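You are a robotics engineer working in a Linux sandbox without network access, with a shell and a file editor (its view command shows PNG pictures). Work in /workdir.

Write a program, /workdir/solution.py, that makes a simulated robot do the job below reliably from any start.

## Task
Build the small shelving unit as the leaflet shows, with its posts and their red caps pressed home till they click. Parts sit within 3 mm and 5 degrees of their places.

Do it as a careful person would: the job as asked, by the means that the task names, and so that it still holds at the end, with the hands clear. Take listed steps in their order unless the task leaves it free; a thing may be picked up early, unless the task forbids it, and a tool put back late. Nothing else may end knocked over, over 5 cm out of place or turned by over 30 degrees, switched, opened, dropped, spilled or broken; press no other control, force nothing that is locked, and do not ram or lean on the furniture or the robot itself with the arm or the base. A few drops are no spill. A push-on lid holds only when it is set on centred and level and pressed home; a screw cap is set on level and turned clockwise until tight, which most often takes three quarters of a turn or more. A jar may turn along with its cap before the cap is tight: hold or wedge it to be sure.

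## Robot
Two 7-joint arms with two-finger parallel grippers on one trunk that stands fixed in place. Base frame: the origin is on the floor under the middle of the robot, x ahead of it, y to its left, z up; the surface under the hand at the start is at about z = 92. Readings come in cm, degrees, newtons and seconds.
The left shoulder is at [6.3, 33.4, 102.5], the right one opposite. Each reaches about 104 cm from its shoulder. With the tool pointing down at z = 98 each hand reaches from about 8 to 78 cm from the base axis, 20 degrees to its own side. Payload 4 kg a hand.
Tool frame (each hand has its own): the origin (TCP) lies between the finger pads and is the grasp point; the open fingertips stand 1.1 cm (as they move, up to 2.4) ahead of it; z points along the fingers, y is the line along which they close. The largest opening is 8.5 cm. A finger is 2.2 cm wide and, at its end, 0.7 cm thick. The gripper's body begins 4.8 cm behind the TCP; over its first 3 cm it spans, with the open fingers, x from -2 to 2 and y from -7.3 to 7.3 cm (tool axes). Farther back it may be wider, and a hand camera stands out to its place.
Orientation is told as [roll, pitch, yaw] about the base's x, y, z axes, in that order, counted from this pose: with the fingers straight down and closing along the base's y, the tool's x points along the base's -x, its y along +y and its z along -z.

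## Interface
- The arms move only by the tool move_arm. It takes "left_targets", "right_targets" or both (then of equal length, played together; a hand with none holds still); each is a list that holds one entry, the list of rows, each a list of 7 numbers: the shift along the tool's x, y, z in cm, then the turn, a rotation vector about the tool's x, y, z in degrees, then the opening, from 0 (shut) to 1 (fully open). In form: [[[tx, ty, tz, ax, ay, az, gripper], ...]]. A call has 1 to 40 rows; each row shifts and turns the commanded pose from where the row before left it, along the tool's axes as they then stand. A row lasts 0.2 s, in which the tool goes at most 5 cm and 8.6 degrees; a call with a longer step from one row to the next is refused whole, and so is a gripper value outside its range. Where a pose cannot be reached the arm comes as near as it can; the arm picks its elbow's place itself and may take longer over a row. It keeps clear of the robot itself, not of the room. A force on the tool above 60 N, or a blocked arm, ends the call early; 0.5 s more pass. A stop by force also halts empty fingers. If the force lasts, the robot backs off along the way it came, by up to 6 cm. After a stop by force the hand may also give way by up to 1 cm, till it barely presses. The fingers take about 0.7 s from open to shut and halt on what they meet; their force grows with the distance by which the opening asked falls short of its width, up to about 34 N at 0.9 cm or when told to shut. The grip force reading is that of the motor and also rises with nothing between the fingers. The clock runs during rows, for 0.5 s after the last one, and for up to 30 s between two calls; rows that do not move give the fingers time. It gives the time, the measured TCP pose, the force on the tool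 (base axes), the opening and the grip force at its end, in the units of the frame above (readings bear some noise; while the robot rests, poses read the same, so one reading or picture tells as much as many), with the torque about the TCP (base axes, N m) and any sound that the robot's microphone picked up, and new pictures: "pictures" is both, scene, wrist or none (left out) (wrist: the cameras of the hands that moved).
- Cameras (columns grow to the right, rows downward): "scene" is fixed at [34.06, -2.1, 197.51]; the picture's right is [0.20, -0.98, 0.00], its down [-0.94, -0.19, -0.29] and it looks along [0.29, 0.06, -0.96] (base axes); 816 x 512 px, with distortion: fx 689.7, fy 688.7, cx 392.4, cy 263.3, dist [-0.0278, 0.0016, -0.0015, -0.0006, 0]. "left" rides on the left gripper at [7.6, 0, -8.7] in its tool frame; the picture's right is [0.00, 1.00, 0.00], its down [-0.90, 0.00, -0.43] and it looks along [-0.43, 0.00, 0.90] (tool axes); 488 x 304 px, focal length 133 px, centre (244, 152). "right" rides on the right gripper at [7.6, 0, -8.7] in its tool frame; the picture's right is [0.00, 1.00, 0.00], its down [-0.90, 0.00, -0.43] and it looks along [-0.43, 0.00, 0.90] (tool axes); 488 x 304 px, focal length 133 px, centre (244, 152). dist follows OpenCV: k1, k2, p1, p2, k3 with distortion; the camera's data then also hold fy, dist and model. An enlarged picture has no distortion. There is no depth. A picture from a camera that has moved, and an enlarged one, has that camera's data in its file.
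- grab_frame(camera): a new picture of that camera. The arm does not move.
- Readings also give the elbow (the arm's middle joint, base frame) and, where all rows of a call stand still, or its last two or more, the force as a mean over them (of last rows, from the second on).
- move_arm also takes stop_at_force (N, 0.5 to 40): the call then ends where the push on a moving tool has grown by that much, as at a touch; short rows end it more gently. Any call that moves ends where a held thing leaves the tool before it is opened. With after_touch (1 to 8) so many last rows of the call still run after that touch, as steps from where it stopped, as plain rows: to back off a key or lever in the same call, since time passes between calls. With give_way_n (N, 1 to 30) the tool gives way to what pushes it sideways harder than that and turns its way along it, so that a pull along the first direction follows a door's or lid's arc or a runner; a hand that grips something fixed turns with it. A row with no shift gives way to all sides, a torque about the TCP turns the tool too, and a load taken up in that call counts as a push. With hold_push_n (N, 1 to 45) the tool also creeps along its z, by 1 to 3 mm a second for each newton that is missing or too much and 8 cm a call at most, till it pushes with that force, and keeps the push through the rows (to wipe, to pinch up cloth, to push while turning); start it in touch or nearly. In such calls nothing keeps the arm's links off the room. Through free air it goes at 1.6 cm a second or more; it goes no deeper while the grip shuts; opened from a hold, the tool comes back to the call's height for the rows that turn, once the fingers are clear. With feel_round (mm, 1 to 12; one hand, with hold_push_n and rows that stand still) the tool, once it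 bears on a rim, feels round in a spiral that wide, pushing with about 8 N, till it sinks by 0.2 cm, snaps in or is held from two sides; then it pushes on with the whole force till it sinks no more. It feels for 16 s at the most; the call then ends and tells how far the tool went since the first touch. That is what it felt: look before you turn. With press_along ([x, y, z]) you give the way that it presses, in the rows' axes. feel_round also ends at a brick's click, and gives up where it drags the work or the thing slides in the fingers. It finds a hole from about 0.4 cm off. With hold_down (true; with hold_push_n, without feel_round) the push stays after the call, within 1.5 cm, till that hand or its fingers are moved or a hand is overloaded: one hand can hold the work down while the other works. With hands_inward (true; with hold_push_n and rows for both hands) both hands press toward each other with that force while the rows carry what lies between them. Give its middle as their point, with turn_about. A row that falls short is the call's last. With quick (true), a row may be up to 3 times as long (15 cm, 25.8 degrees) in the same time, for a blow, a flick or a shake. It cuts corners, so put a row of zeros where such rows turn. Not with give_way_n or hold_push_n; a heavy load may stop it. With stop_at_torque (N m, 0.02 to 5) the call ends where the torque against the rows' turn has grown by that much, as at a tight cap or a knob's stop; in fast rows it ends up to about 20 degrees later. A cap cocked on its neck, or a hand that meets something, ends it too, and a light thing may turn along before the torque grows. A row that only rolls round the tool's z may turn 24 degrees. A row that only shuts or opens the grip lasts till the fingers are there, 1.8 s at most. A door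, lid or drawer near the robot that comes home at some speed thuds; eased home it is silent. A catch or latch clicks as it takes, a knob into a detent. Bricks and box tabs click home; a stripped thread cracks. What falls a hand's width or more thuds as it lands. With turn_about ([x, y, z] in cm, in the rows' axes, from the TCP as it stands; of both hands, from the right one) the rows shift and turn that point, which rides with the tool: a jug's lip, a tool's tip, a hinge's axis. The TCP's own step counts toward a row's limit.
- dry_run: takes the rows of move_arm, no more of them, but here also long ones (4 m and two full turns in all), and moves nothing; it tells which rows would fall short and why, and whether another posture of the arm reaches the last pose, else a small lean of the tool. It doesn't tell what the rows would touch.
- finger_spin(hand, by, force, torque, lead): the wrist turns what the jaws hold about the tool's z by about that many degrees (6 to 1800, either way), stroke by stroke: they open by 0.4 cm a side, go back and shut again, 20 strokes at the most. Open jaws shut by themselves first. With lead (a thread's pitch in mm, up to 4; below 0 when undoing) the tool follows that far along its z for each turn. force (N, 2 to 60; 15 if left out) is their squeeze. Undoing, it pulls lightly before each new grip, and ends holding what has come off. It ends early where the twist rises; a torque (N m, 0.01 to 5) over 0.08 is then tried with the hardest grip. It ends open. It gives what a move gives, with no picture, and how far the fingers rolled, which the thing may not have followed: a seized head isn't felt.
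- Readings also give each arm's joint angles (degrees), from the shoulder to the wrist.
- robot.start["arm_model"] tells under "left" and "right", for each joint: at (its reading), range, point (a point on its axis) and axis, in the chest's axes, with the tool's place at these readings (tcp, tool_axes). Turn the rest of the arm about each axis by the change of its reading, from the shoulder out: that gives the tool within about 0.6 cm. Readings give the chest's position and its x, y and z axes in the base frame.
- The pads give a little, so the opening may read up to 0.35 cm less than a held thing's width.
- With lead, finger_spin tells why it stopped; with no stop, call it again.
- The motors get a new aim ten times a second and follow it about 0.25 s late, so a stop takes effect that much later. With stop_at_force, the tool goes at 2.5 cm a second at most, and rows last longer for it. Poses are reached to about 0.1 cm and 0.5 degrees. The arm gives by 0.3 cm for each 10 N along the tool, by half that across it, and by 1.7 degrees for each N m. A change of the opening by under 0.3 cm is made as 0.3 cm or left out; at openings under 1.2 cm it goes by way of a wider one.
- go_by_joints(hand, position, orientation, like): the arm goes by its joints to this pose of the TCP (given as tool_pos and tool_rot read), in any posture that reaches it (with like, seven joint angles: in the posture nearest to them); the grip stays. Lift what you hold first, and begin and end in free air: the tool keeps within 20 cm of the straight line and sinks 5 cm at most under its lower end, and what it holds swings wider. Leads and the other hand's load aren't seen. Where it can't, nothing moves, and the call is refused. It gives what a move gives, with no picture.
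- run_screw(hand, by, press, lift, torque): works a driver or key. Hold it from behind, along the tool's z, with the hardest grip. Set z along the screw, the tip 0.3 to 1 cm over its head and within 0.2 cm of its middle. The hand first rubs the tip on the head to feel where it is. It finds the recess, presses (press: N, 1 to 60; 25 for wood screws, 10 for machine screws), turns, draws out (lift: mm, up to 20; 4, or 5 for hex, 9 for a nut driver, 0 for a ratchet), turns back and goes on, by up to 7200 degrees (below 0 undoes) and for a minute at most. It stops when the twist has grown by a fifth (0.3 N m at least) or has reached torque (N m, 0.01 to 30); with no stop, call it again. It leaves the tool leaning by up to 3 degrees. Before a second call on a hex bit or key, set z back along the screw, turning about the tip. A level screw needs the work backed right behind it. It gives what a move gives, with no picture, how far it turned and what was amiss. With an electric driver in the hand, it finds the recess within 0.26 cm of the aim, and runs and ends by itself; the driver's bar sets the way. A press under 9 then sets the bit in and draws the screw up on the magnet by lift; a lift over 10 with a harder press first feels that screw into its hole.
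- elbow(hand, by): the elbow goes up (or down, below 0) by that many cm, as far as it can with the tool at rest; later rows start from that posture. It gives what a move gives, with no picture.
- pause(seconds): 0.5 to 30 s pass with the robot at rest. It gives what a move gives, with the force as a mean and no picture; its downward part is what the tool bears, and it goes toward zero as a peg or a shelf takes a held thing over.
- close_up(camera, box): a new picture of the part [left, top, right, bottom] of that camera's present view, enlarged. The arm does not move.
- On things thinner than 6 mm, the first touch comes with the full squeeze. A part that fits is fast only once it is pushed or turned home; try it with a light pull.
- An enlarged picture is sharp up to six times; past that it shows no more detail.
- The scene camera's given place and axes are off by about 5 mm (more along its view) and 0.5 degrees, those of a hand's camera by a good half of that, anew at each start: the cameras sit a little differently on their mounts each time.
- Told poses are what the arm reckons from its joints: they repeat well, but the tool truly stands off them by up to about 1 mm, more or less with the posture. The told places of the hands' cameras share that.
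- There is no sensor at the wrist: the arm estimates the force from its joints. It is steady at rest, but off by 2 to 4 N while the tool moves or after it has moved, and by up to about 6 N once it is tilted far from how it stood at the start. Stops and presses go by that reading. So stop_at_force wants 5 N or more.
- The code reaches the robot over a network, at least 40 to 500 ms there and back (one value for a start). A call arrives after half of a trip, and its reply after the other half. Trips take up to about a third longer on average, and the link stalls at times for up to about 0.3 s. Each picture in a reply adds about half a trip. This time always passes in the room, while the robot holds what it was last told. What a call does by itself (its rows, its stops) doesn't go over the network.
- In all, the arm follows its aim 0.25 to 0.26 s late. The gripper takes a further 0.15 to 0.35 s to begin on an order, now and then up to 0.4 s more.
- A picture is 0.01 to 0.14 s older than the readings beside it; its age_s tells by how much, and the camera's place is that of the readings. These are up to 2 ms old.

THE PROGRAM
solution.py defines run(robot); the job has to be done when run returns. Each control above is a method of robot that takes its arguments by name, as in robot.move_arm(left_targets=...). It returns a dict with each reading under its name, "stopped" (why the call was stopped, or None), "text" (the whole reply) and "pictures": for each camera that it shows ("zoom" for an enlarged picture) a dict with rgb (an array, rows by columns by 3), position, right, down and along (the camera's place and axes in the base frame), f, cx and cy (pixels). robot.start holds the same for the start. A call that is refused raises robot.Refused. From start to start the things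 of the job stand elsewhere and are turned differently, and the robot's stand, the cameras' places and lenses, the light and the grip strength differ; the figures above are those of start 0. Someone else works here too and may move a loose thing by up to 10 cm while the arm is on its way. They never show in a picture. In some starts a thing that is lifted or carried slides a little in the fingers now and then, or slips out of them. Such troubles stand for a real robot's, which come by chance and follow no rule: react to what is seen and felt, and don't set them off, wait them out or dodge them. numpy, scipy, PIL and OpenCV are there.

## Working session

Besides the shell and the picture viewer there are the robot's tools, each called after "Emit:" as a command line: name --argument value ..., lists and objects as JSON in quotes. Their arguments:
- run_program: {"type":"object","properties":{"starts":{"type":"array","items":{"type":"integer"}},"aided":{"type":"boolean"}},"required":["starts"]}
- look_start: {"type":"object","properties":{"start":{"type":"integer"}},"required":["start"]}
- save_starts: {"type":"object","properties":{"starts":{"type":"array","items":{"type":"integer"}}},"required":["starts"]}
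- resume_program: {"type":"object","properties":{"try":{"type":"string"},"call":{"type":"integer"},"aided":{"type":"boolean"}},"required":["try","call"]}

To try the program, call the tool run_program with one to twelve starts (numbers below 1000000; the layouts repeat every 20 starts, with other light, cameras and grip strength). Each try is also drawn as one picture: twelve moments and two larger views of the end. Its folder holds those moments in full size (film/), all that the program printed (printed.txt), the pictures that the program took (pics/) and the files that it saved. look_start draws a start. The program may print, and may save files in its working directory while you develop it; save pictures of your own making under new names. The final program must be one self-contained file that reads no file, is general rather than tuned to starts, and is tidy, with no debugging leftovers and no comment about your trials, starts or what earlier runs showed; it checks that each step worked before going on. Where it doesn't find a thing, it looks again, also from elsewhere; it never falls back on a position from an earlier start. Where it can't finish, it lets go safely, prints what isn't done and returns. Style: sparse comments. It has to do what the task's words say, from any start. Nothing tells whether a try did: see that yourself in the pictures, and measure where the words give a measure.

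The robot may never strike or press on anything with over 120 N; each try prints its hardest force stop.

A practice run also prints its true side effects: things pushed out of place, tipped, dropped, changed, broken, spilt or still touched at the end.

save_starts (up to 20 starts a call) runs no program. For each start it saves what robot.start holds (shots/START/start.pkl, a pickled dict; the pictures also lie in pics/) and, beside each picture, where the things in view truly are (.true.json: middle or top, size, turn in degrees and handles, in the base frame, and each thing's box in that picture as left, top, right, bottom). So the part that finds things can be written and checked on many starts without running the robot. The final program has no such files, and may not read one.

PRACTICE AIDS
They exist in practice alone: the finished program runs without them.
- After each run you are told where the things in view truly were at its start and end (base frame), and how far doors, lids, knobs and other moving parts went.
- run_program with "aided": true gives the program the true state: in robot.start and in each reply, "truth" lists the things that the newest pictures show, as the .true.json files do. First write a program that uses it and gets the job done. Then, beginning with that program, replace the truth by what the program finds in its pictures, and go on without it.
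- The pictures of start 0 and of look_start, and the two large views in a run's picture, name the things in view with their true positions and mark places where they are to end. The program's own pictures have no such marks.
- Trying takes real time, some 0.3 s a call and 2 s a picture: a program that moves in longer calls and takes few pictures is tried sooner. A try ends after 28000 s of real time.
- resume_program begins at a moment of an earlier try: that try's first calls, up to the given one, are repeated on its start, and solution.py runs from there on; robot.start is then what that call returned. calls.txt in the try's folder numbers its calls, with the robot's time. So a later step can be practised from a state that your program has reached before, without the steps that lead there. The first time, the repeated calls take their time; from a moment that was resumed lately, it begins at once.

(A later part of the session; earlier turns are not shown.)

Emit:
run_program --starts '[6]'

```text
start 6: the program ran to its end; ended at 26 s after 28 calls; force stops 0; side effects: none; picture: runs/002_start6/film.png
truly, at the start (base frame, cm): short spacer middle [59.5, -11.0, 95.4], turned -90.0 degrees; short spacer middle [59.5, -17.2, 95.4], turned -90.0 degrees; short spacer middle [59.5, -23.4, 95.4], turned -90.0 degrees; short spacer middle [59.5, -29.6, 95.4], turned -90.0 degrees; basket shelf middle [63.0, 28.1, 94.3], turned 0.0 degrees; long spacer middle [66.5, -11.0, 96.4], turned -90.0 degrees; long spacer middle [66.5, -17.2, 96.4], turned -90.0 degrees; long spacer middle [66.5, -23.4, 96.4], turned -90.0 degrees; long spacer middle [66.5, -29.6, 96.4], turned -90.0 degrees; basket shelf middle [63.0, 43.1, 94.3], turned 0.0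 degrees; steel post middle [73.5, -11.0, 102.7], turned -90.0 degrees; steel post middle [73.5, -17.2, 102.7], turned -90.0 degrees; steel post middle [73.5, -23.4, 102.7], turned -90.0 degrees; steel post middle [73.5, -29.6, 102.7], turned -90.0 degrees; post cap middle [53.0, -11.0, 94.1], turned -90.0 degrees; post cap middle [53.0, -17.2, 94.1], turned -90.0 degrees
truly, at the end (base frame, cm): short spacer middle [59.5, -11.0, 95.4], turned -90.0 degrees; short spacer middle [59.5, -17.2, 95.4], turned -90.0 degrees; short spacer middle [59.5, -23.4, 95.4], turned -90.0 degrees; short spacer middle [59.5, -29.6, 95.4], turned -90.0 degrees; basket shelf middle [63.0, 28.1, 94.3], turned 0.0 degrees; long spacer middle [66.5, -11.0, 96.4], turned -90.0 degrees; long spacer middle [66.5, -17.2, 96.4], turned -90.0 degrees; long spacer middle [66.5, -23.4, 96.4], turned -90.0 degrees; long spacer middle [66.5, -29.6, 96.4], turned -90.0 degrees; basket shelf middle [63.0, 43.1, 94.3], turned 0.0 degrees; steel post middle [73.5, -11.0, 102.7], turned -90.0 degrees; steel post middle [73.5, -17.2, 102.7], turned -90.0 degrees; steel post middle [73.5, -23.4, 102.7], turned -90.0 degrees; steel post middle [73.5, -29.6, 102.7], turned -90.0 degrees; post cap middle [53.0, -11.0, 94.1], turned -90.0 degrees; post cap middle [53.0, -17.2, 94.1], turned -90.0 degrees
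1 is at the shoulder); short by 19.1 cm and 0.0 degrees; no clear posture reaches the last pose from here)
dry right [63, 43, 96] right hand would fall short: row 1 (row 1: joint 4, 6 at its end (1 is at the shoulder); short by 33.5 cm and 0.0 degrees; no clear posture reaches the last pose from here)
dry left [63, 43, 96] every row is in reach
dry left [63, 28, 96] every row is in reach
dry left [63, 8, 120] left hand would fall short: row 1 (row 1: joint 6 at its end (1 is at the shoulder); short by 8.2 cm and 0.0 degrees; no clear posture reaches the last pose from here; it does with the tool turned by [0.0, -30.0, 0.0] degrees about the base axes)
dry left [73.5, -11, 115] left hand would fall short: row 1 (row 1: joint 6 at its end (1 is at the shoulder); short by 22.8 cm and 0.0 degrees; no clear posture reaches the last pose from here)
dry left [73.5, -29, 115] left hand would fall short: row 1 (row 1: joint 6 at its end (1 is at the shoulder); short by 34.2 cm and 0.0 degrees; no clear posture reaches the last pose from here)
left go [ 60  36 110] -> [59.96, 35.94, 109.97] [-0.1, 0.1, -0.1] [-0.1, -0.1, 0.4] 8.51 None t 10.7
time: 10.7
left_tool_pos: [59.96, 35.94, 109.97]
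left_tool_rot: [-0.1, 0.1, -0.1]
left_contact_force: [-0.1, -0.1, 0.4]
left_moment: [0.05, 0.0, 0.13]
left_grip_width: 8.51
left_gripper_force: 0.1
left_joint angles: [-13.6, 34.7, -23.7, 50.9, 13.3, 96.6, 175.4]
left_elbow: [28.98, 39.21, 137.2]
right_tool_pos: [39.95, -22.68, 116.76]
right_tool_rot: [0.0, 0.1, 0.0]
right_contact_force: [0.5, 2.0, 0.6]
right_moment: [-0.29, -0.02, 0.03]
right_grip_width: 8.51
right_gripper_force: 0.1
right_joint angles: [-34.4, 14.6, -68.2, 76.6, 13.6, 97.7, 148.7]
right_elbow: [13.68, -39.39, 143.4]
left joints allow a turn about the tool's z of: [0.0, -360.0]
chest position: [-0.01, 0.02, 102.5]
chest axes: [[1.0, 0.0, 0.0], [0.0, 1.0, 0.0], [0.0, 0.0, 1.0]]
left go [ 58  28 101] -> [57.98, 28.06, 100.98] [-0.1, 0.1, 0.0] [0.5, 1.2, 0.3] 8.51 None t 13.8
left go [ 50  28 118] -> [50.0, 28.05, 117.9] [-0.1, 0.1, -0.1] [-0.2, 0.8, 0.8] 8.51 None t 17.2
right go [ 50 -15 120] -> [50.0, -14.96, 120.0] [0.0, 0.3, 0.1] [-1.5, 0.8, -0.8] 8.51 None t 18.8
right go [ 52 -17 105] -> [52.02, -16.93, 105.02] [0.0, 0.1, 0.1] [-1.2, 0.8, 1.8] 8.51 None t 20.5
right go [ 52   0 110] -> [51.93, -0.01, 109.92] [-0.2, 0.1, 0.0] [0.3, -0.2, -0.6] 8.51 None t 23.1
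right go [ 58   0 100] -> [58.03, 0.05, 100.12] [0.0, 0.1, 0.1] [-1.3, -0.3, -0.7] 8.51 None t 24.6
```

```bash
cd /workdir/runs/002_start6; ls . pics; head -c 3000 printed.txt; cat calls.txt | head -8 | cut -c1-200
```

```text
.:
calls.txt
film
film.png
pics
printed.txt
solution.py

pics:
000_left.json
000_left.png
000_right.json
000_right.png
000_scene.json
000_scene.png
001_zoom.json
001_zoom.png
002_zoom.json
002_zoom.png
003_zoom.json
003_zoom.png
004_zoom.json
004_zoom.png
019_left.json
019_left.png
021_zoom.json
021_zoom.png
022_left.json
022_left.png
023_zoom.json
023_zoom.png
027_right.json
027_right.png
028_zoom.json
028_zoom.png
031_right.json
031_right.png
032_zoom.json
032_zoom.png
{'position': array([ 32.94,   5.78, 197.68]), 'right': array([-0.0358, -0.9994,  0.    ]), 'down': array([-0.9577,  0.0343, -0.2858]), 'along': array([ 0.2857, -0.0102, -0.9583]), 'f': 1747.4, 'cx': 490.3, 'cy': 670.5, 'age_s': 0.029, 'rgb': (510, 816, 3)}
{'position': array([ 32.94,   5.78, 197.68]), 'right': array([-0.0358, -0.9994,  0.    ]), 'down': array([-0.9577,  0.0343, -0.2858]), 'along': array([ 0.2857, -0.0102, -0.9583]), 'f': 2699.4, 'cx': 476.0, 'cy': 189.2, 'age_s': 0.039, 'rgb': (510, 816, 3)}
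{'position': array([ 32.94,   5.78, 197.68]), 'right': array([-0.0358, -0.9994,  0.    ]), 'down': array([-0.9577,  0.0343, -0.2858]), 'along': array([ 0.2857, -0.0102, -0.9583]), 'f': 2117.1, 'cx': 1000.9, 'cy': 210.3, 'age_s': 0.046, 'rgb': (510, 816, 3)}
{'position': array([ 32.94,   5.78, 197.68]), 'right': array([-0.0358, -0.9994,  0.    ]), 'down': array([-0.9577,  0.0343, -0.2858]), 'along': array([ 0.2857, -0.0102, -0.9583]), 'f': 1704.4, 'cx': -20.4, 'cy': 318.6, 'age_s': 0.036, 'rgb': (510, 816, 3)}
2.47 times; it has an f, cx and cy of its own
dict_keys(['stopped', 'text', '2.47 times; it has an f, cx and cy of its own', 'pictures'])
dry right [73.5, -29.6, 111] right hand would fall short: row 1 (row 1: joint 6 at its end (1 is at the shoulder); short by 7.1 cm and 0.0 degrees; no clear posture reaches the last pose from here; it does with the tool turned by [21.0, -21.0, 0.0] degrees about the base axes)
dry right [73.5, -29.6, 118] right hand would fall short: row 1 (row 1: joint 6 at its end (1 is at the shoulder); short by 12.7 cm and 0.0 degrees; no clear posture reaches the last pose from here; it does with the tool turned by [0.0, -30.0, 0.0] degrees about the base axes)
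dry right [73.5, -11, 111] right hand would fall short: row 1 (row 1: joint 6 at its end (1 is at the shoulder); short by 10.8 cm and 0.0 degrees; no clear posture reaches the last pose from here; it does with the tool turned by [21.0, -21.0, 0.0] degrees about the base axes)
dry right [73.5, -11, 120] right hand would fall short: row 1 (row 1: joint 6 at its end (1 is at the shoulder); short by 15.7 cm and 1.0 degrees; no clear posture reaches the last pose from here)
dry right [68, 17, 120] right hand would fall short: row 1 (row 1: joint 6 at its end (1 is at the shoulder); short by 26.3 cm and 0.0 degrees; no clear posture reaches the last pose from here)
dry right [68, 17, 110] right hand would fall short: row 1 (row 1: joint 6 at its end (1 is at the shoulder); short by 20.6 cm and 0.0 degrees; no clear posture reaches the last pose from here)
dry right [58, 17, 120] right hand would fall short: row 1 (row 1: joint 6 at its end (1 is at the shoulder); short by 19.1 cm and 0.0 degrees; no clear posture reaches the last pose from here)
dry right [63, 43, 96] right hand would fall short: row 1 (row 1: joint 4, 6 at its end (1 is at the shoulder); short by 33.5 cm and 0.0 degrees; no clear posture reaches the last pose from here)
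dry left [63, 43, 96] eve1 0.5 s close_up
2 1.1 s close_up
3 1.6 s close_up
4 2.2 s close_up
5 2.8 s dry_run
6 3.2 s dry_run
7 3.6 s dry_run
8 4.0 s dry_run
```

View /workdir/runs/002_start6/pics/001_zoom.png

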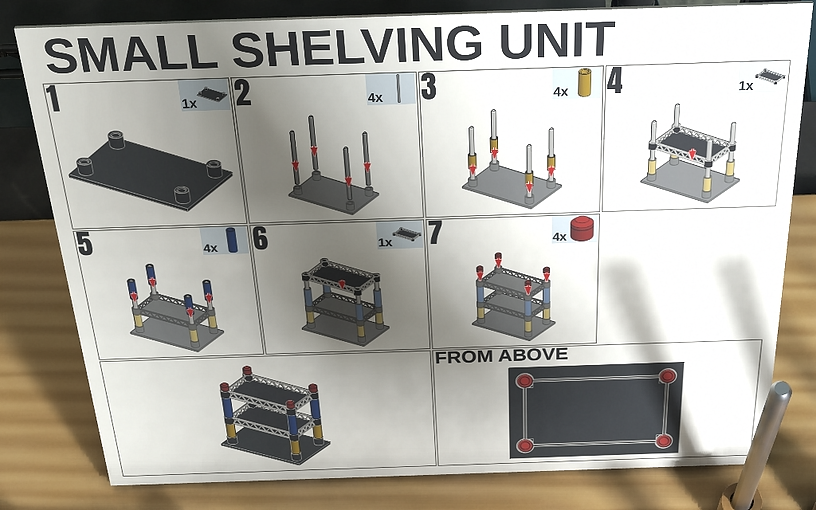

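```bash
cd /workdir; cat > dev/mont.py <<'EOF'
import sys
from PIL import Image
def mont(files, out, cols=2, w=None):
    ims=[Image.open(f).convert('RGB') for f in files]
    w = w or max(i.width for i in ims)
    ims=[i.resize((w,int(i.height*w/i.width)),Image.LANCZOS) for i in ims]
    h=max(i.height for i in ims)
    W=Image.new('RGB',(w*cols,h*((len(ims)+cols-1)//cols)))
    for k,i in enumerate(ims): W.paste(i,((k%cols)*w,(k//cols)*h))
    W.save(out)
if __name__=='__main__':
    mont(sys.argv[4:], sys.argv[1], int(sys.argv[2]), int(sys.argv[3]))
EOF
cd runs/002_start6/pics; python3 /workdir/dev/mont.py /workdir/pics/m.png 2 760 002_zoom.png 003_zoom.png 004_zoom.png 023_zoom.png 028_zoom.png 032_zoom.png; cat 023_zoom.json
```

```text
{"position": [50.36, 28.11, 109.6], "right": [-0.0, 1.0, 0.0007], "down": [0.9027, -0.0002, 0.4303], "along": [0.4303, 0.0007, -0.9027], "f": 225.0, "cx": 244.0, "cy": 155.4, "age_s": 0.028}
```

View /workdir/pics/m.png

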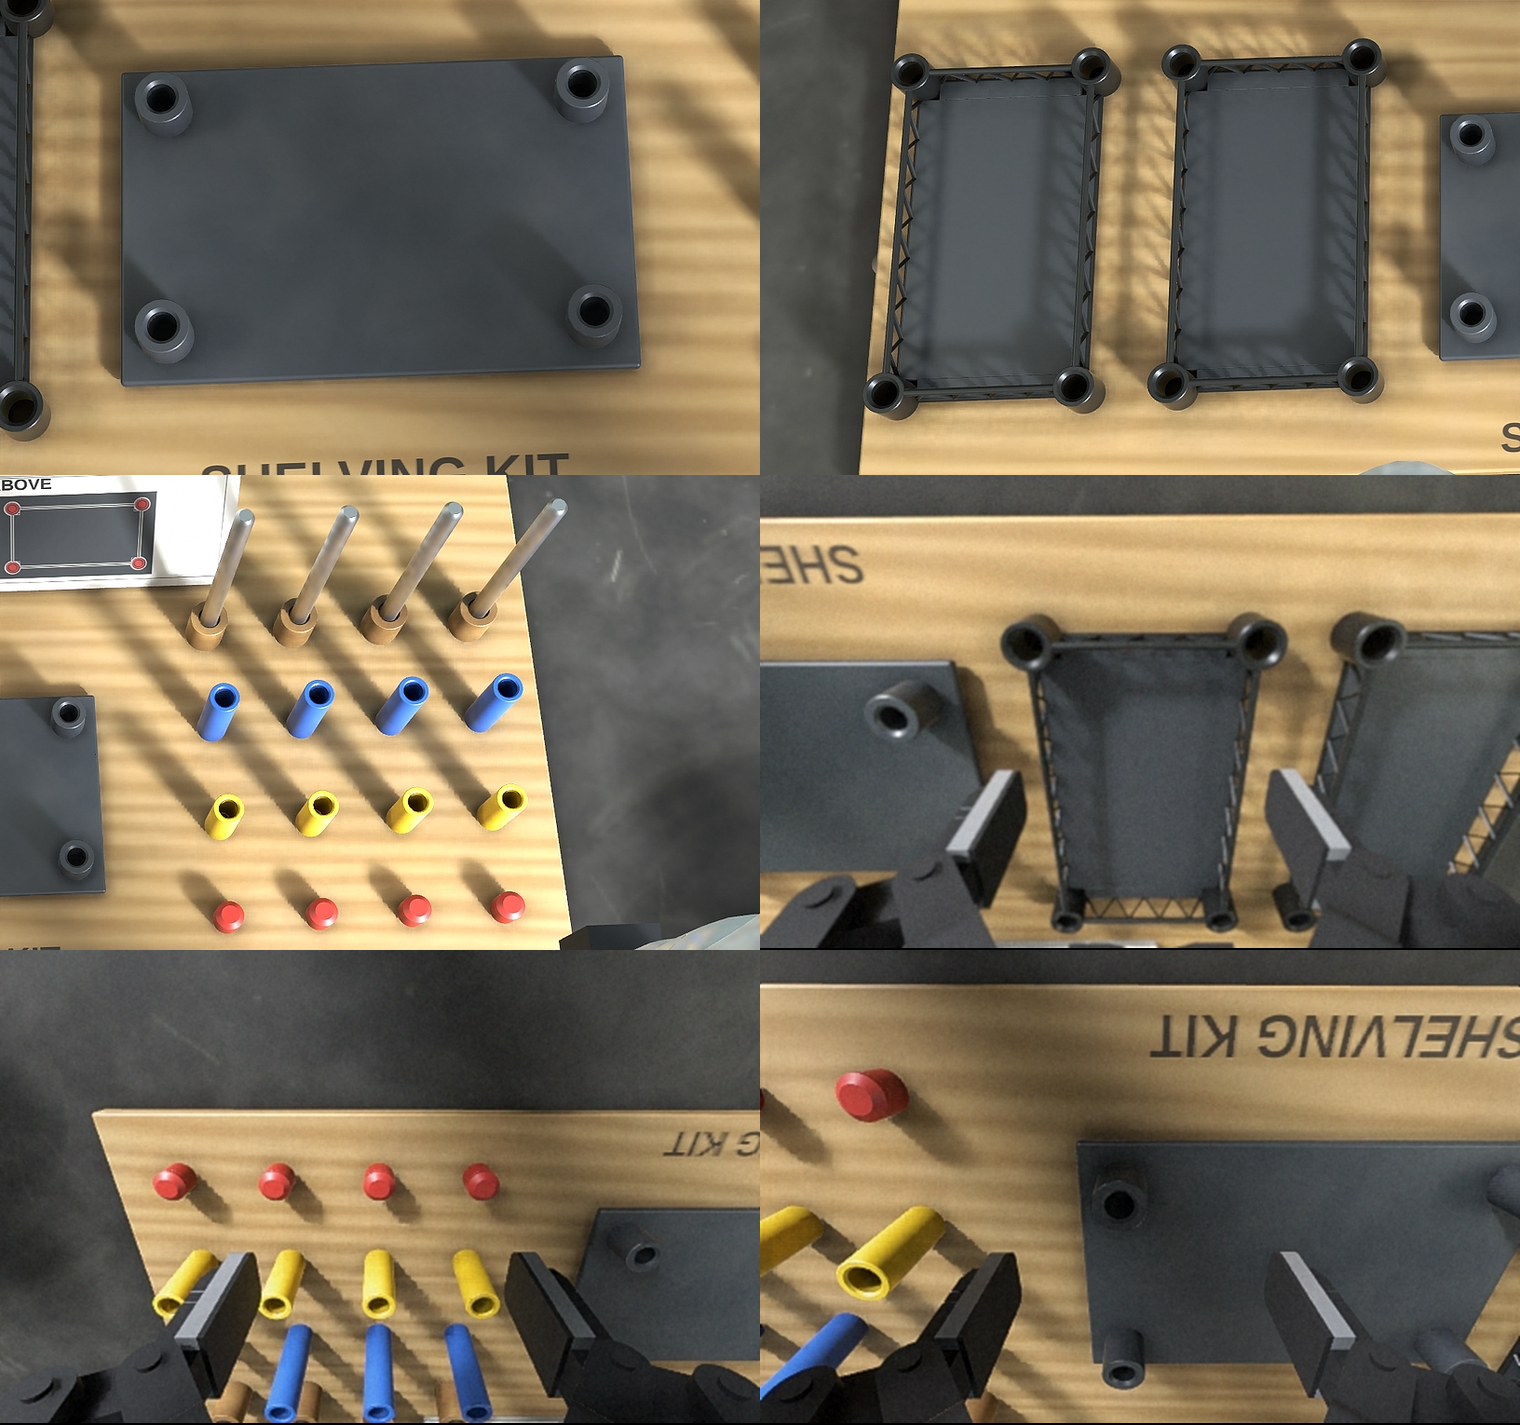

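```bash
cd /workdir; cat > dev/lib0.py <<'EOF'
import numpy as np, pickle, time
from scipy.spatial.transform import Rotation as Rot
DOWN = np.diag([-1.0, 1.0, -1.0])
def rmat(rpy):
    return Rot.from_euler('xyz', rpy, degrees=True).as_matrix() @ DOWN
def ori(a):
    yaw, tilt, roll = a
    return Rot.from_euler('ZY', [yaw, -tilt], degrees=True).as_matrix() @ DOWN @ Rot.from_euler('z', roll, degrees=True).as_matrix()
LOG=[]
class Arm:
    def __init__(s, robot, name, st):
        s.r, s.n = robot, name
        s.p = np.array(st[name+'_tool_pos']); s.R = rmat(st[name+'_tool_rot']); s.g = 1.0; s.a=np.zeros(3)
    def rows(s, p, a, g, step=4.0, ang=7.0):
        d = np.asarray(p, float) - s.p
        da = np.asarray(a,float) - s.a
        n = int(max(1, np.ceil(np.linalg.norm(d)/step), np.ceil((np.hypot(abs(da[0])+abs(da[2]),da[1]))/ang)))
        out = []; Rc = s.R
        for i in range(n):
            Rn = ori(s.a+da*(i+1)/n)
            out.append([*map(float, Rc.T @ d / n), *map(float, Rot.from_matrix(Rc.T@Rn).as_rotvec(degrees=True)), float(g)])
            Rc = Rn
        return out
    def go(s, p, a=None, g=None, step=4.0, extra=0, **kw):
        a = s.a if a is None else np.array(a,float)
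        g = s.g if g is None else g
        rows = s.rows(p, a, g, step) + [[0,0,0,0,0,0,g]]*extra
        kw.setdefault('pictures', 'none')
        for i in range(0,len(rows),40):
            o = s.r.move_arm(**{s.n+'_targets': [rows[i:i+40]]}, **kw)
        s.p = np.array(p, float); s.R = ori(a); s.a=a; s.g = g
        n=s.n
        er = Rot.from_matrix(s.R.T@rmat(o[n+'_tool_rot'])).magnitude()*57.3
        print(n[0], np.round(p,2), a, 'err', np.round(np.array(o[n+'_tool_pos'])-p,2), round(er,1), 'F', o[n+'_contact_force'], 'w', o[n+'_grip_width'], 'q', np.round(o[n+'_joint angles']).astype(int), 'el', np.round(o[n+'_elbow']).astype(int), o['stopped'], 't', o['time'])
        s.o=o
        if o['stopped'] or 'sound' in o['text'] or 'click' in o['text']:
            print([l for l in o['text'].split('\n') if not l.startswith(('left_','right_','chest'))])
        if o['stopped']:
            s.p = np.array(o[n+'_tool_pos']); s.R = rmat(o[n+'_tool_rot'])
        return o
def keep(tag,o,arm=None):
    LOG.append((tag,o['pictures'],None if arm is None else {k:v for k,v in arm.o.items() if k!='pictures'}))
def dump():
    pickle.dump(LOG,open('log.pkl','wb'))
def px(cam,P):
    d=np.asarray(P,float)-cam['position']; z=d@cam['along']
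    return np.stack([cam['cx']+cam['f']*(d@cam['right'])/z, cam['cy']+cam['f']*(d@cam['down'])/z],-1)
EOF
cat dev/lib0.py > solution.py; cat >> solution.py <<'EOF'
def run(robot):
    st = robot.start
    print([ (t['name'],t['centre']) for t in st.get('truth',[])][14:], [k for k in st.keys()])
    sc=st['pictures']['scene']
    R = Arm(robot,'right',st); L = Arm(robot,'left',st)
    L.go([40,40,125],[0,0,-180])
    L.go([52,40,120],[0,40,-180])
    R.go([42,-20,125],[0,0,180])
    R.go([52,10,125],[80,90,180])
    def shot(tag):
        c=px(sc,R.p+R.R@[0,0,-13])
        keep(tag,robot.close_up(camera='scene',box=[int(c[0]-170),int(c[1]-106),int(c[0]+170),int(c[1]+106)]),R)
    shot('open')
    R.go(R.p,g=0.45,extra=3); shot('g45')
    R.go(R.p,g=0.2,extra=3); shot('g20')
    R.go(R.p,[80,90,90]); shot('side')
    R.go(R.p,[80,90,180],g=1)
    for p,a in (([57,-1,112],[0,60,180]),([57,-1,102],[0,60,180]),([60,8,106],[20,60,180]),([66,-1,104],[65,60,180]),([60,-8,112],[30,60,180]),([59.5,-17,106],[0,60,180]),([57,-29,103],[-10,60,180]),([66,-20,116],[0,60,180])):
        keep('r',R.go(p,a,pictures='wrist'),R)
        keep('r',robot.close_up(camera='right',box=[164,80,324,180]),R)
    R.go([55,-35,122],[0,40,180])
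    for p,a in (([63,36,110],[0,25,-180]),([63,24,101],[0,25,-180]),([67,16,110],[-70,60,-180]),([60,8,110],[-30,60,-180]),([59.5,-11,108],[0,60,-180]),([59.5,-11,120],[0,60,-180]),([57.5,7.5,117],[-90,25,-180]),([57.5,7.5,103],[-90,25,-180])):
        keep('l',L.go(p,a,pictures='wrist'),L)
        keep('l',robot.close_up(camera='left',box=[164,80,324,180]),L)
    dump()
EOF
```

```text
(no output)
```

Emit:
run_program --starts '[6]' --aided true

```text
start 6: the program ran to its end; ended at 86 s after 45 calls; force stops 0; side effects: none; picture: runs/003_start6/film.png
truly, at the start (base frame, cm): short spacer middle [59.5, -11.0, 95.4], turned -90.0 degrees; short spacer middle [59.5, -17.2, 95.4], turned -90.0 degrees; short spacer middle [59.5, -23.4, 95.4], turned -90.0 degrees; short spacer middle [59.5, -29.6, 95.4], turned -90.0 degrees; basket shelf middle [63.0, 28.1, 94.3], turned 0.0 degrees; long spacer middle [66.5, -11.0, 96.4], turned -90.0 degrees; long spacer middle [66.5, -17.2, 96.4], turned -90.0 degrees; long spacer middle [66.5, -23.4, 96.4], turned -90.0 degrees; long spacer middle [66.5, -29.6, 96.4], turned -90.0 degrees; basket shelf middle [63.0, 43.1, 94.3], turned 0.0 degrees; steel post middle [73.5, -11.0, 102.7], turned -90.0 degrees; steel post middle [73.5, -17.2, 102.7], turned -90.0 degrees; steel post middle [73.5, -23.4, 102.7], turned -90.0 degrees; steel post middle [73.5, -29.6, 102.7], turned -90.0 degrees; post cap middle [53.0, -11.0, 94.1], turned -90.0 degrees; post cap middle [53.0, -17.2, 94.1], turned -90.0 degrees
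truly, at the end (base frame, cm): short spacer middle [59.5, -11.0, 95.4], turned -90.0 degrees; short spacer middle [59.5, -17.2, 95.4], turned -90.0 degrees; short spacer middle [59.5, -23.4, 95.4], turned -90.0 degrees; short spacer middle [59.5, -29.6, 95.4], turned -90.0 degrees; basket shelf middle [63.0, 28.1, 94.3], turned 0.0 degrees; long spacer middle [66.5, -11.0, 96.4], turned -90.0 degrees; long spacer middle [66.5, -17.2, 96.4], turned -90.0 degrees; long spacer middle [66.5, -23.4, 96.4], turned -90.0 degrees; long spacer middle [66.5, -29.6, 96.4], turned -90.0 degrees; basket shelf middle [63.0, 43.1, 94.3], turned 0.0 degrees; steel post middle [73.5, -11.0, 102.7], turned -90.0 degrees; steel post middle [73.5, -17.2, 102.7], turned -90.0 degrees; steel post middle [73.5, -23.4, 102.7], turned -90.0 degrees; steel post middle [73.5, -29.6, 102.7], turned -90.0 degrees; post cap middle [53.0, -11.0, 94.1], turned -90.0 degrees; post cap middle [53.0, -17.2, 94.1], turned -90.0 degrees
69 100 -84 -76  74] el [ 28 -31 138] None t 40.5
r [ 57  -1 102] [  0.  60. 180.] err [-0.02  0.05  0.06] 0.3 F [-1.5, 3.2, 0.3] w 8.48 q [ 13  42 -62 109 -74 -78  59] el [ 33 -28 134] None t 42.8
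r [ 60   8 106] [ 20.  60. 180.] err [0.01 0.03 0.05] 0.4 F [0.1, 0.3, -0.5] w 8.48 q [  8  43 -67 100 -69 -61  79] el [ 34 -30 133] None t 44.9
r [ 66  -1 104] [ 65.  60. 180.] err [0.01 0.03 0.14] 0.5 F [-2.0, 0.0, -1.0] w 8.48 q [-11  38 -32  90 -60  32 103] el [ 31 -39 136] None t 48.5
r [ 60  -8 112] [ 30.  60. 180.] err [-0.03 -0.05  0.07] 0.1 F [-0.6, 0.5, -0.7] w 8.48 q [  -4   10  -28  113 -110    3  118] el [ 13 -34 144] None t 51.1
r [ 59.5 -17.  106. ] [  0.  60. 180.] err [ 0.04 -0.01  0.1 ] 0.1 F [-1.0, 1.9, 0.0] w 8.48 q [  87   24   75  124 -176    8  150] el [  8 -16 141] None t 54.8
r [ 57 -29 103] [-10.  60. 180.] err [ 0.05 -0.01  0.06] 0.4 F [-1.7, 2.7, 0.8] w 8.48 q [  82   28   86  135 -152   20  126] el [ 10 -13 139] None t 57.1
r [ 66 -20 116] [  0.  60. 180.] err [0.03 0.07 0.16] 0.3 F [-1.3, 2.1, -0.3] w 8.48 q [  66   12   55  105 -150  -11  136] el [ 11 -25 144] None t 59.7
r [ 55 -35 122] [  0.  40. 180.] err [0.05 0.1  0.11] 0.5 F [-1.0, 3.0, -1.1] w 8.48 q [  65  -10   58   92 -167  -53  172] el [  4 -39 144] None t 62.4
l [ 63  36 110] [   0.   25. -180.] err [0.08 0.01 0.08] 0.2 F [0.3, 0.3, 0.2] w 8.51 q [ 7 18 15 80 -9 58 10] el [ 19  32 142] None t 64.1
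l [ 63  24 101] [   0.   25. -180.] err [-0.03 -0.08  0.03] 0.3 F [1.0, 0.6, -0.9] w 8.51 q [22 22 15 91 -2 42 -9] el [ 21  28 141] None t 66.5
l [ 67  16 110] [ -70.   60. -180.] err [-0.04  0.    0.09] 0.3 F [-0.4, 2.8, -1.2] w 8.51 q [-35  43 -50  77 -30  52  86] el [ 29  50 134] None t 70.5
l [ 60   8 110] [ -30.   60. -180.] err [-0.02 -0.06  0.1 ] 0.2 F [-0.5, 2.0, -2.0] w 8.51 q [-27  20 -60 114 -60 -11  74] el [ 18  40 142] None t 73.5
l [ 59.5 -11.  108. ] [   0.   60. -180.] err [-0.06 -0.04  0.06] 0.2 F [-0.5, 1.4, -1.1] w 8.51 q [ 34  41 -45  82 -87 -73  76] el [ 29  18 134] None t 76.4
l [ 59.5 -11.  120. ] [   0.   60. -180.] err [-0.07 -0.04  0.09] 0.2 F [-0.6, 1.6, 0.2] w 8.51 q [ 34  36 -49  67 -94 -78  94] el [ 27  20 137] None t 78.8
l [ 57.5   7.5 117. ] [ -90.   25. -180.] err [ 0.48 -5.08  0.83] 26.8 F [-0.7, 2.0, -1.0] w 8.51 q [  -4   67 -135   65  -92 -104  175] el [ 44  38 119] None t 83.0
l [ 57.5   7.5 103. ] [ -90.   25. -180.] err [ 1.5  -7.27  1.03] 26.8 F [0.5, 0.7, -0.8] w 8.51 q [  -8   80 -126   82  -88  -93  169] el [ 47  40 110] None t 85.5
```

```bash
cd /workdir/runs/003_start6; head -c 1500 printed.txt; cat > /workdir/dev/grip.py <<'EOF'
import pickle, numpy as np, cv2, sys
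sys.path.insert(0,'/workdir/dev')
from lib0 import *
L=pickle.load(open('log.pkl','rb'))
outs=[]
for tag,pics,o in L[:4]:
    cam=pics['zoom']; p=np.array(o['right_tool_pos']); R=rmat(o['right_tool_rot'])
    s=20
    zz,uu=np.meshgrid(np.arange(-34,4,1/s),np.arange(-12,12,1/s))
    ax=0 if tag=='side' else 1
    P=p+zz[...,None]*R[:,2]+uu[...,None]*R[:,ax]
    q=px(cam,P).astype(np.float32)
    im=cv2.remap(cam['rgb'],q[...,0],q[...,1],cv2.INTER_CUBIC)
    im=(255*(im/255.)**0.55).astype(np.uint8)
    for z in range(-34,4,2):
        cv2.line(im,((z+34)*s,0),((z+34)*s,8),(255,0,0)); cv2.putText(im,str(z),((z+34)*s-8,22),0,0.35,(255,255,0))
        for u in range(-12,12,2): cv2.circle(im,((z+34)*s,(u+12)*s),1,(255,0,0),-1)
    for u in range(-12,12,2): cv2.putText(im,str(u),(2,(u+12)*s+4),0,0.35,(255,255,0))
    cv2.putText(im,tag+str(o['right_grip_width']),(40,60),0,0.6,(0,255,0))
    outs.append(im)
cv2.imwrite('/workdir/pics/m.png',np.vstack([np.hstack(outs[:2]),np.hstack(outs[2:])])[...,::-1])
EOF
python3 /workdir/dev/grip.py
```

```text
[('post cap', [53.0, -11.0, 94.1]), ('post cap', [53.0, -17.2, 94.1])] ['stopped', 'text', 'time', 'left_tool_pos', 'left_tool_rot', 'left_contact_force', 'left_moment', 'left_grip_width', 'left_gripper_force', 'left_joint angles', 'left_elbow', 'right_tool_pos', 'right_tool_rot', 'right_contact_force', 'right_moment', 'right_grip_width', 'right_gripper_force', 'right_joint angles', 'right_elbow', 'chest position', 'chest axes', 'truth', 'pictures', 'arm_model']
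l [ 40  40 125] [   0.    0. -180.] err [-0.06  0.05  0.07] 0.2 F [-0.8, 0.1, 0.9] w 8.51 q [  1   7  16  61  -2 112  14] el [ 11  34 144] None t 6.0
l [ 52  40 120] [   0.   40. -180.] err [0.03 0.   0.07] 0.3 F [1.8, 0.6, -0.5] w 8.51 q [ 2 -6 15 97 -9 50 17] el [  1  34 144] None t 8.1
r [ 42 -20 125] [  0.   0. 180.] err [0.01 0.01 0.13] 0.3 F [-0.6, 2.3, -0.8] w 8.51 q [  1  15 -29  53   8 114 -26] el [ 17 -33 143] None t 14.2
r [ 52  10 125] [ 80.  90. 180.] err [-0.01  0.04  0.16] 0.0 F [-0.4, -1.9, 0.5] w 8.51 q [   0   24  -24   99 -100   58  127] el [ 23 -34 141] None t 19.1
r [ 52.  10. 125.] [ 80.  90. 180.] err [-0.01  0.02  0.09] 0.2 F [-0.9, -1.0, 0.7] w 3.84 q [   0   24  -24   99 -100   58  127] el [ 23 -34 141] None t 22.0
r [ 52.  10. 125.] [ 80.  90. 180.] err [-0.01  0.02  0.09] 0.3 F [-0.9, -0.9, 0.7] w 1.76 q [   0   24  -24   99 -100   58  127] el [ 23 -34 141] None t 24.6
r [ 52.  10. 125.] [80. 90. 90.] err [-0.06  0.01  0.09] 0.3 F [1.4, -0.2, -1.7] w 1.76 q [-26  63 -99  98  12   7 140] el 
```

View /workdir/pics/m.png

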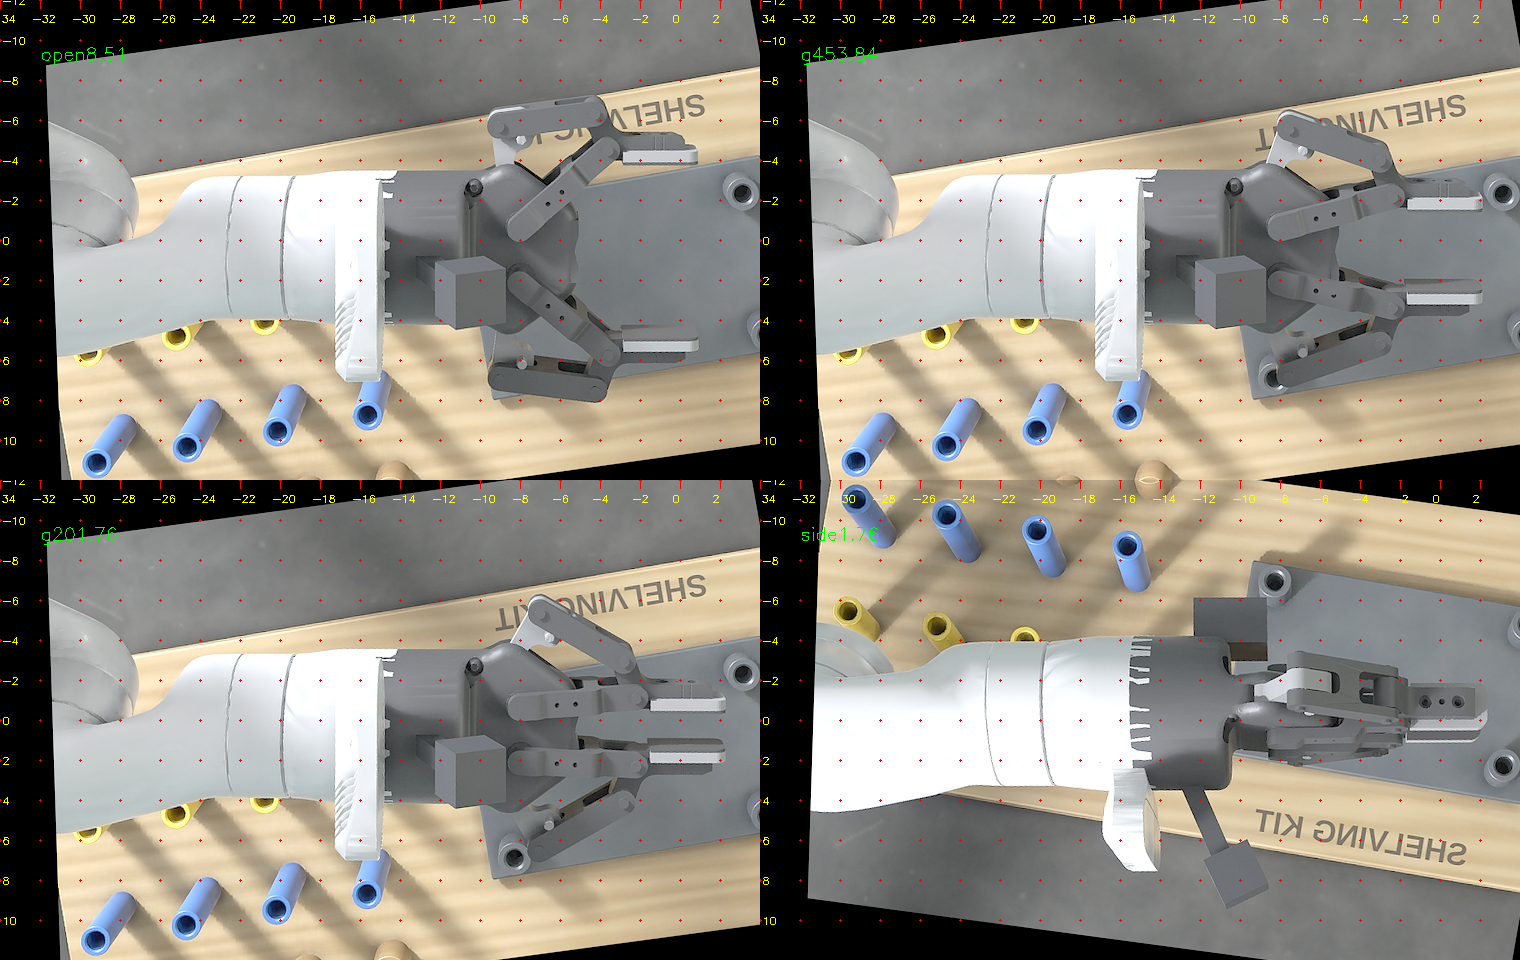

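```bash
cd /workdir/runs/003_start6; python3 - <<'EOF'
import pickle, numpy as np, cv2
L=pickle.load(open('log.pkl','rb'))
ims=[list(p.values())[0]['rgb'] for t,p,o in L[4:]]
print(len(ims),[i.shape for i in ims[:2]], [list(p.values())[0]['f'] for t,p,o in L[4:6]])
sel=[0,1,3,6,7,11,13,14,15,18,19,21]
rows=[np.hstack([cv2.resize(ims[k],(488,304)) for k in sel[i:i+3]]) for i in range(0,12,3)]
cv2.imwrite('/workdir/pics/m.png',np.vstack(rows)[...,::-1])
EOF
```

```text
32 [(304, 488, 3), (304, 488, 3)] [133.2, 405.0]
```

View /workdir/pics/m.png

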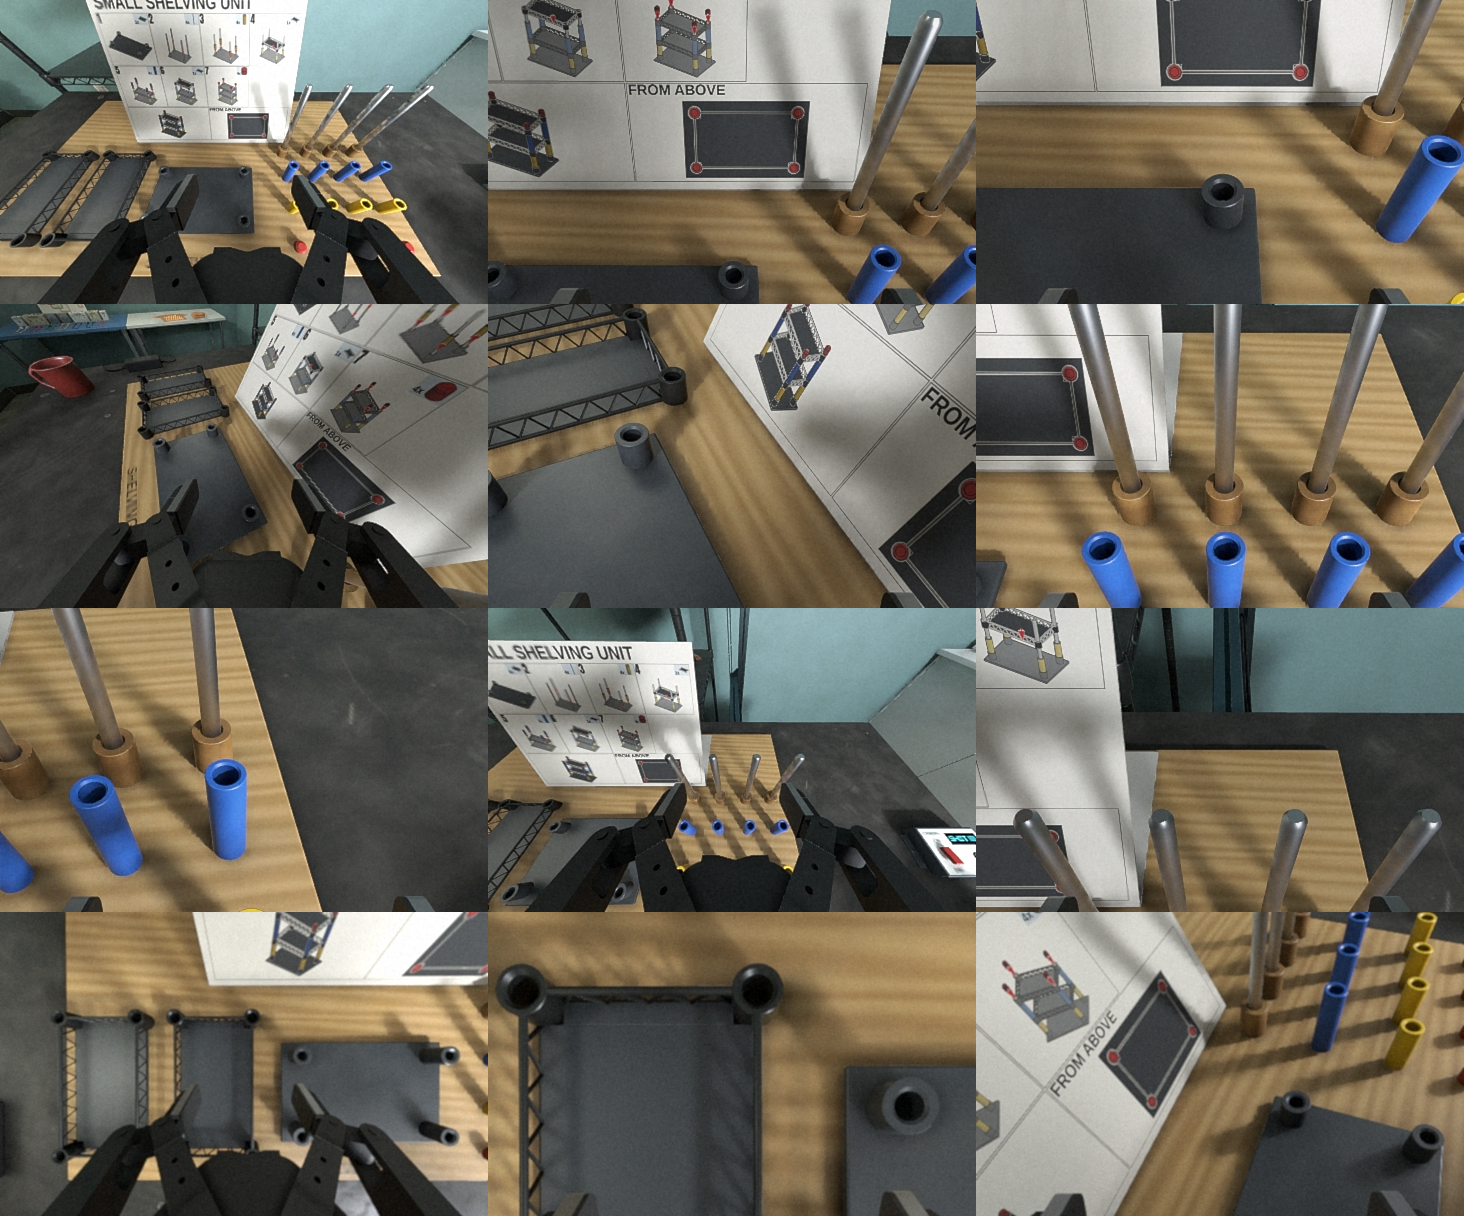

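```bash
cd /workdir; cat > dev/vis0.py <<'EOF'
import numpy as np, cv2, json, pickle
def load(path):
    c=json.load(open(path+'.json')); c={k:(np.array(v) if isinstance(v,list) else v) for k,v in c.items()}
    c['rgb']=cv2.imread(path+'.png')[...,::-1].copy(); return c
def px(cam,P):
    d=np.asarray(P,float)-cam['position']; z=d@cam['along']
    return np.stack([cam['cx']+cam['f']*(d@cam['right'])/z, cam['cy']+cam['f']*(d@cam['down'])/z],-1)
def ray(cam,u,v):
    d=cam['along']+cam['right']*(u-cam['cx'])/cam['f']+cam['down']*(v-cam['cy'])/cam['f']; return d/np.linalg.norm(d)
def onz(cam,u,v,z):
    d=ray(cam,u,v); return cam['position']+d*(z-cam['position'][2])/d[2]
def tri(obs):
    A=np.zeros((3,3)); b=np.zeros(3)
    for cam,u,v in obs:
        d=ray(cam,u,v); M=np.eye(3)-np.outer(d,d); A+=M; b+=M@cam['position']
    return np.linalg.solve(A,b)
def patch(cam,c,half,s,ex=(0,-1,0),ey=(-1,0,0),gam=0.6,grid=0.5):
    t=np.arange(-half,half,1/s); a,b=np.meshgrid(t,t)
    q=px(cam,np.array(c)+a[...,None]*np.array(ex)+b[...,None]*np.array(ey)).astype(np.float32)-0.5
    im=cv2.remap(cam['rgb'],q[...,0],q[...,1],cv2.INTER_CUBIC); im=(255*(im/255.)**gam).astype(np.uint8)
    for i in np.arange(-half,half,grid):
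        for j in np.arange(-half,half,grid):
            cv2.circle(im,(int(round((i+half)*s)),int(round((j+half)*s))),2 if abs(i)+abs(j)<1e-6 else 1,(255,0,0),-1)
    return im
EOF
python3 - <<'EOF'
import sys; sys.path.insert(0,'dev')
from vis0 import *
L=pickle.load(open('runs/003_start6/log.pkl','rb'))
C=[list(p.values())[0] for t,p,o in L[4:]]
print('far right socket',tri([(C[1],733-488,273),(C[3],1223-976,185),(C[6],250,511-304)]))
print('far left socket',tri([(C[1],493-488,273),(C[7],632-488,436-304),(C[19],909-488,1104-912)]))
print('holder',tri([(C[1],850-488,209),(C[3],1383-976,115),(C[11],1131-976,487-304)]))
print('leaflet corner R',tri([(C[1],866-488,182),(C[11],1168-976,463-304),(C[21],1225-976,1005-912)]))
print('leaflet top R',tri([(C[14],719-488,642-608),(C[0],323,0)]), onz(C[14],719-488,642-608,120))
z=load('runs/002_start6/pics/002_zoom'); k=816/760
for u,v in ((162,98),(582,81),(163,325),(595,310)): print(onz(z,u*k,v*k,96.0))
for u,v in ((121,72),(622,55),(121,383),(640,364)): print('plate',onz(z,u*k,v*k,93.8))
z=load('runs/002_start6/pics/003_zoom')
for u,v in ((911,72),(1094,65),(885,396),(1074,387),(1180,62),(1362,56),(1167,384),(1358,378)): print('sl',onz(z,(u-760)*k,v*k,95.4))
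z=load('runs/002_start6/pics/001_zoom'); sc=load('shots/3/pics/000_scene'); sc1=load('shots/1/pics/000_scene')
print('leaflet',tri([(z,15,26),(sc,1205-816,570-512),(sc1,1304-816,84)]),tri([(z,813,2),(sc,1360-816,666-512),(sc1,1463-816,151)]),tri([(z,110,485),(sc,1148-816,714-512),(sc1,1230-816,209)]))
zl=load('runs/002_start6/pics/023_zoom'); zr=load('runs/002_start6/pics/032_zoom'); zb=load('runs/002_start6/pics/002_zoom');zs=load('runs/002_start6/pics/003_zoom');zp=load('runs/002_start6/pics/004_zoom')
ims=[patch(C[3],(66.7,-1.3,96),2,70),patch(C[19],(66.7,16.3,96),2,70),patch(zb,(57.2,16.3,96),2,70),patch(C[19],(71.8,23.35,95.4),2,70),patch(zs,(54.2,23.35,95.4),2,70),
patch(zr,(59.5,-11,97.7),2,70),patch(C[11],(66.5,-17.2,99.7),2,70),patch(zr,(53,-11,95),2,70),patch(C[15],(73.5,-23.4,112.2),2,70),patch(C[11],(73.5,-17.2,96.2),2,70)]
cv2.imwrite('pics/m.png',np.vstack([np.hstack(ims[:5]),np.hstack(ims[5:])])[...,::-1])
EOF
```

```text
far right socket [66.95217722 -0.89696507 96.29965824]
far left socket [67.0680826  17.03220593 95.92058299]
holder [ 73.24944424 -10.80614631  95.70586859]
leaflet corner R [ 77.16933003 -12.89035967  94.03117501]
leaflet top R [ 96.04154015 -17.44771866 118.29806456] [ 90.58845432 -17.76079856 120.        ]
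[67.15791842 16.55042972 96.        ]
[67.28084915 -1.36948796 96.        ]
[57.23528758 16.54689064 96.        ]
[57.23213982 -1.3917388  96.        ]
plate [69.15855945 18.56770842 93.8       ]
plate [69.16026937 -3.33480186 93.8       ]
plate [55.31993263 18.55616211 93.8       ]
plate [55.35308276 -3.31968881 93.8       ]
sl [72.10160501 47.50330476 95.4       ]
sl [72.15232594 37.43567038 95.4       ]
sl [53.98551436 47.46775784 95.4       ]
sl [54.11084462 37.56982201 95.4       ]
sl [72.15912196 32.69626196 95.4       ]
sl [72.15293618 22.65161362 95.4       ]
sl [54.09616973 32.68671398 95.4       ]
sl [54.05735186 22.6443322  95.4       ]
leaflet [ 91.19731444  28.66417208 119.80142627] [ 91.72771211 -12.98929683 119.71639011] [75.86206296 27.74681706 94.80822612]
```

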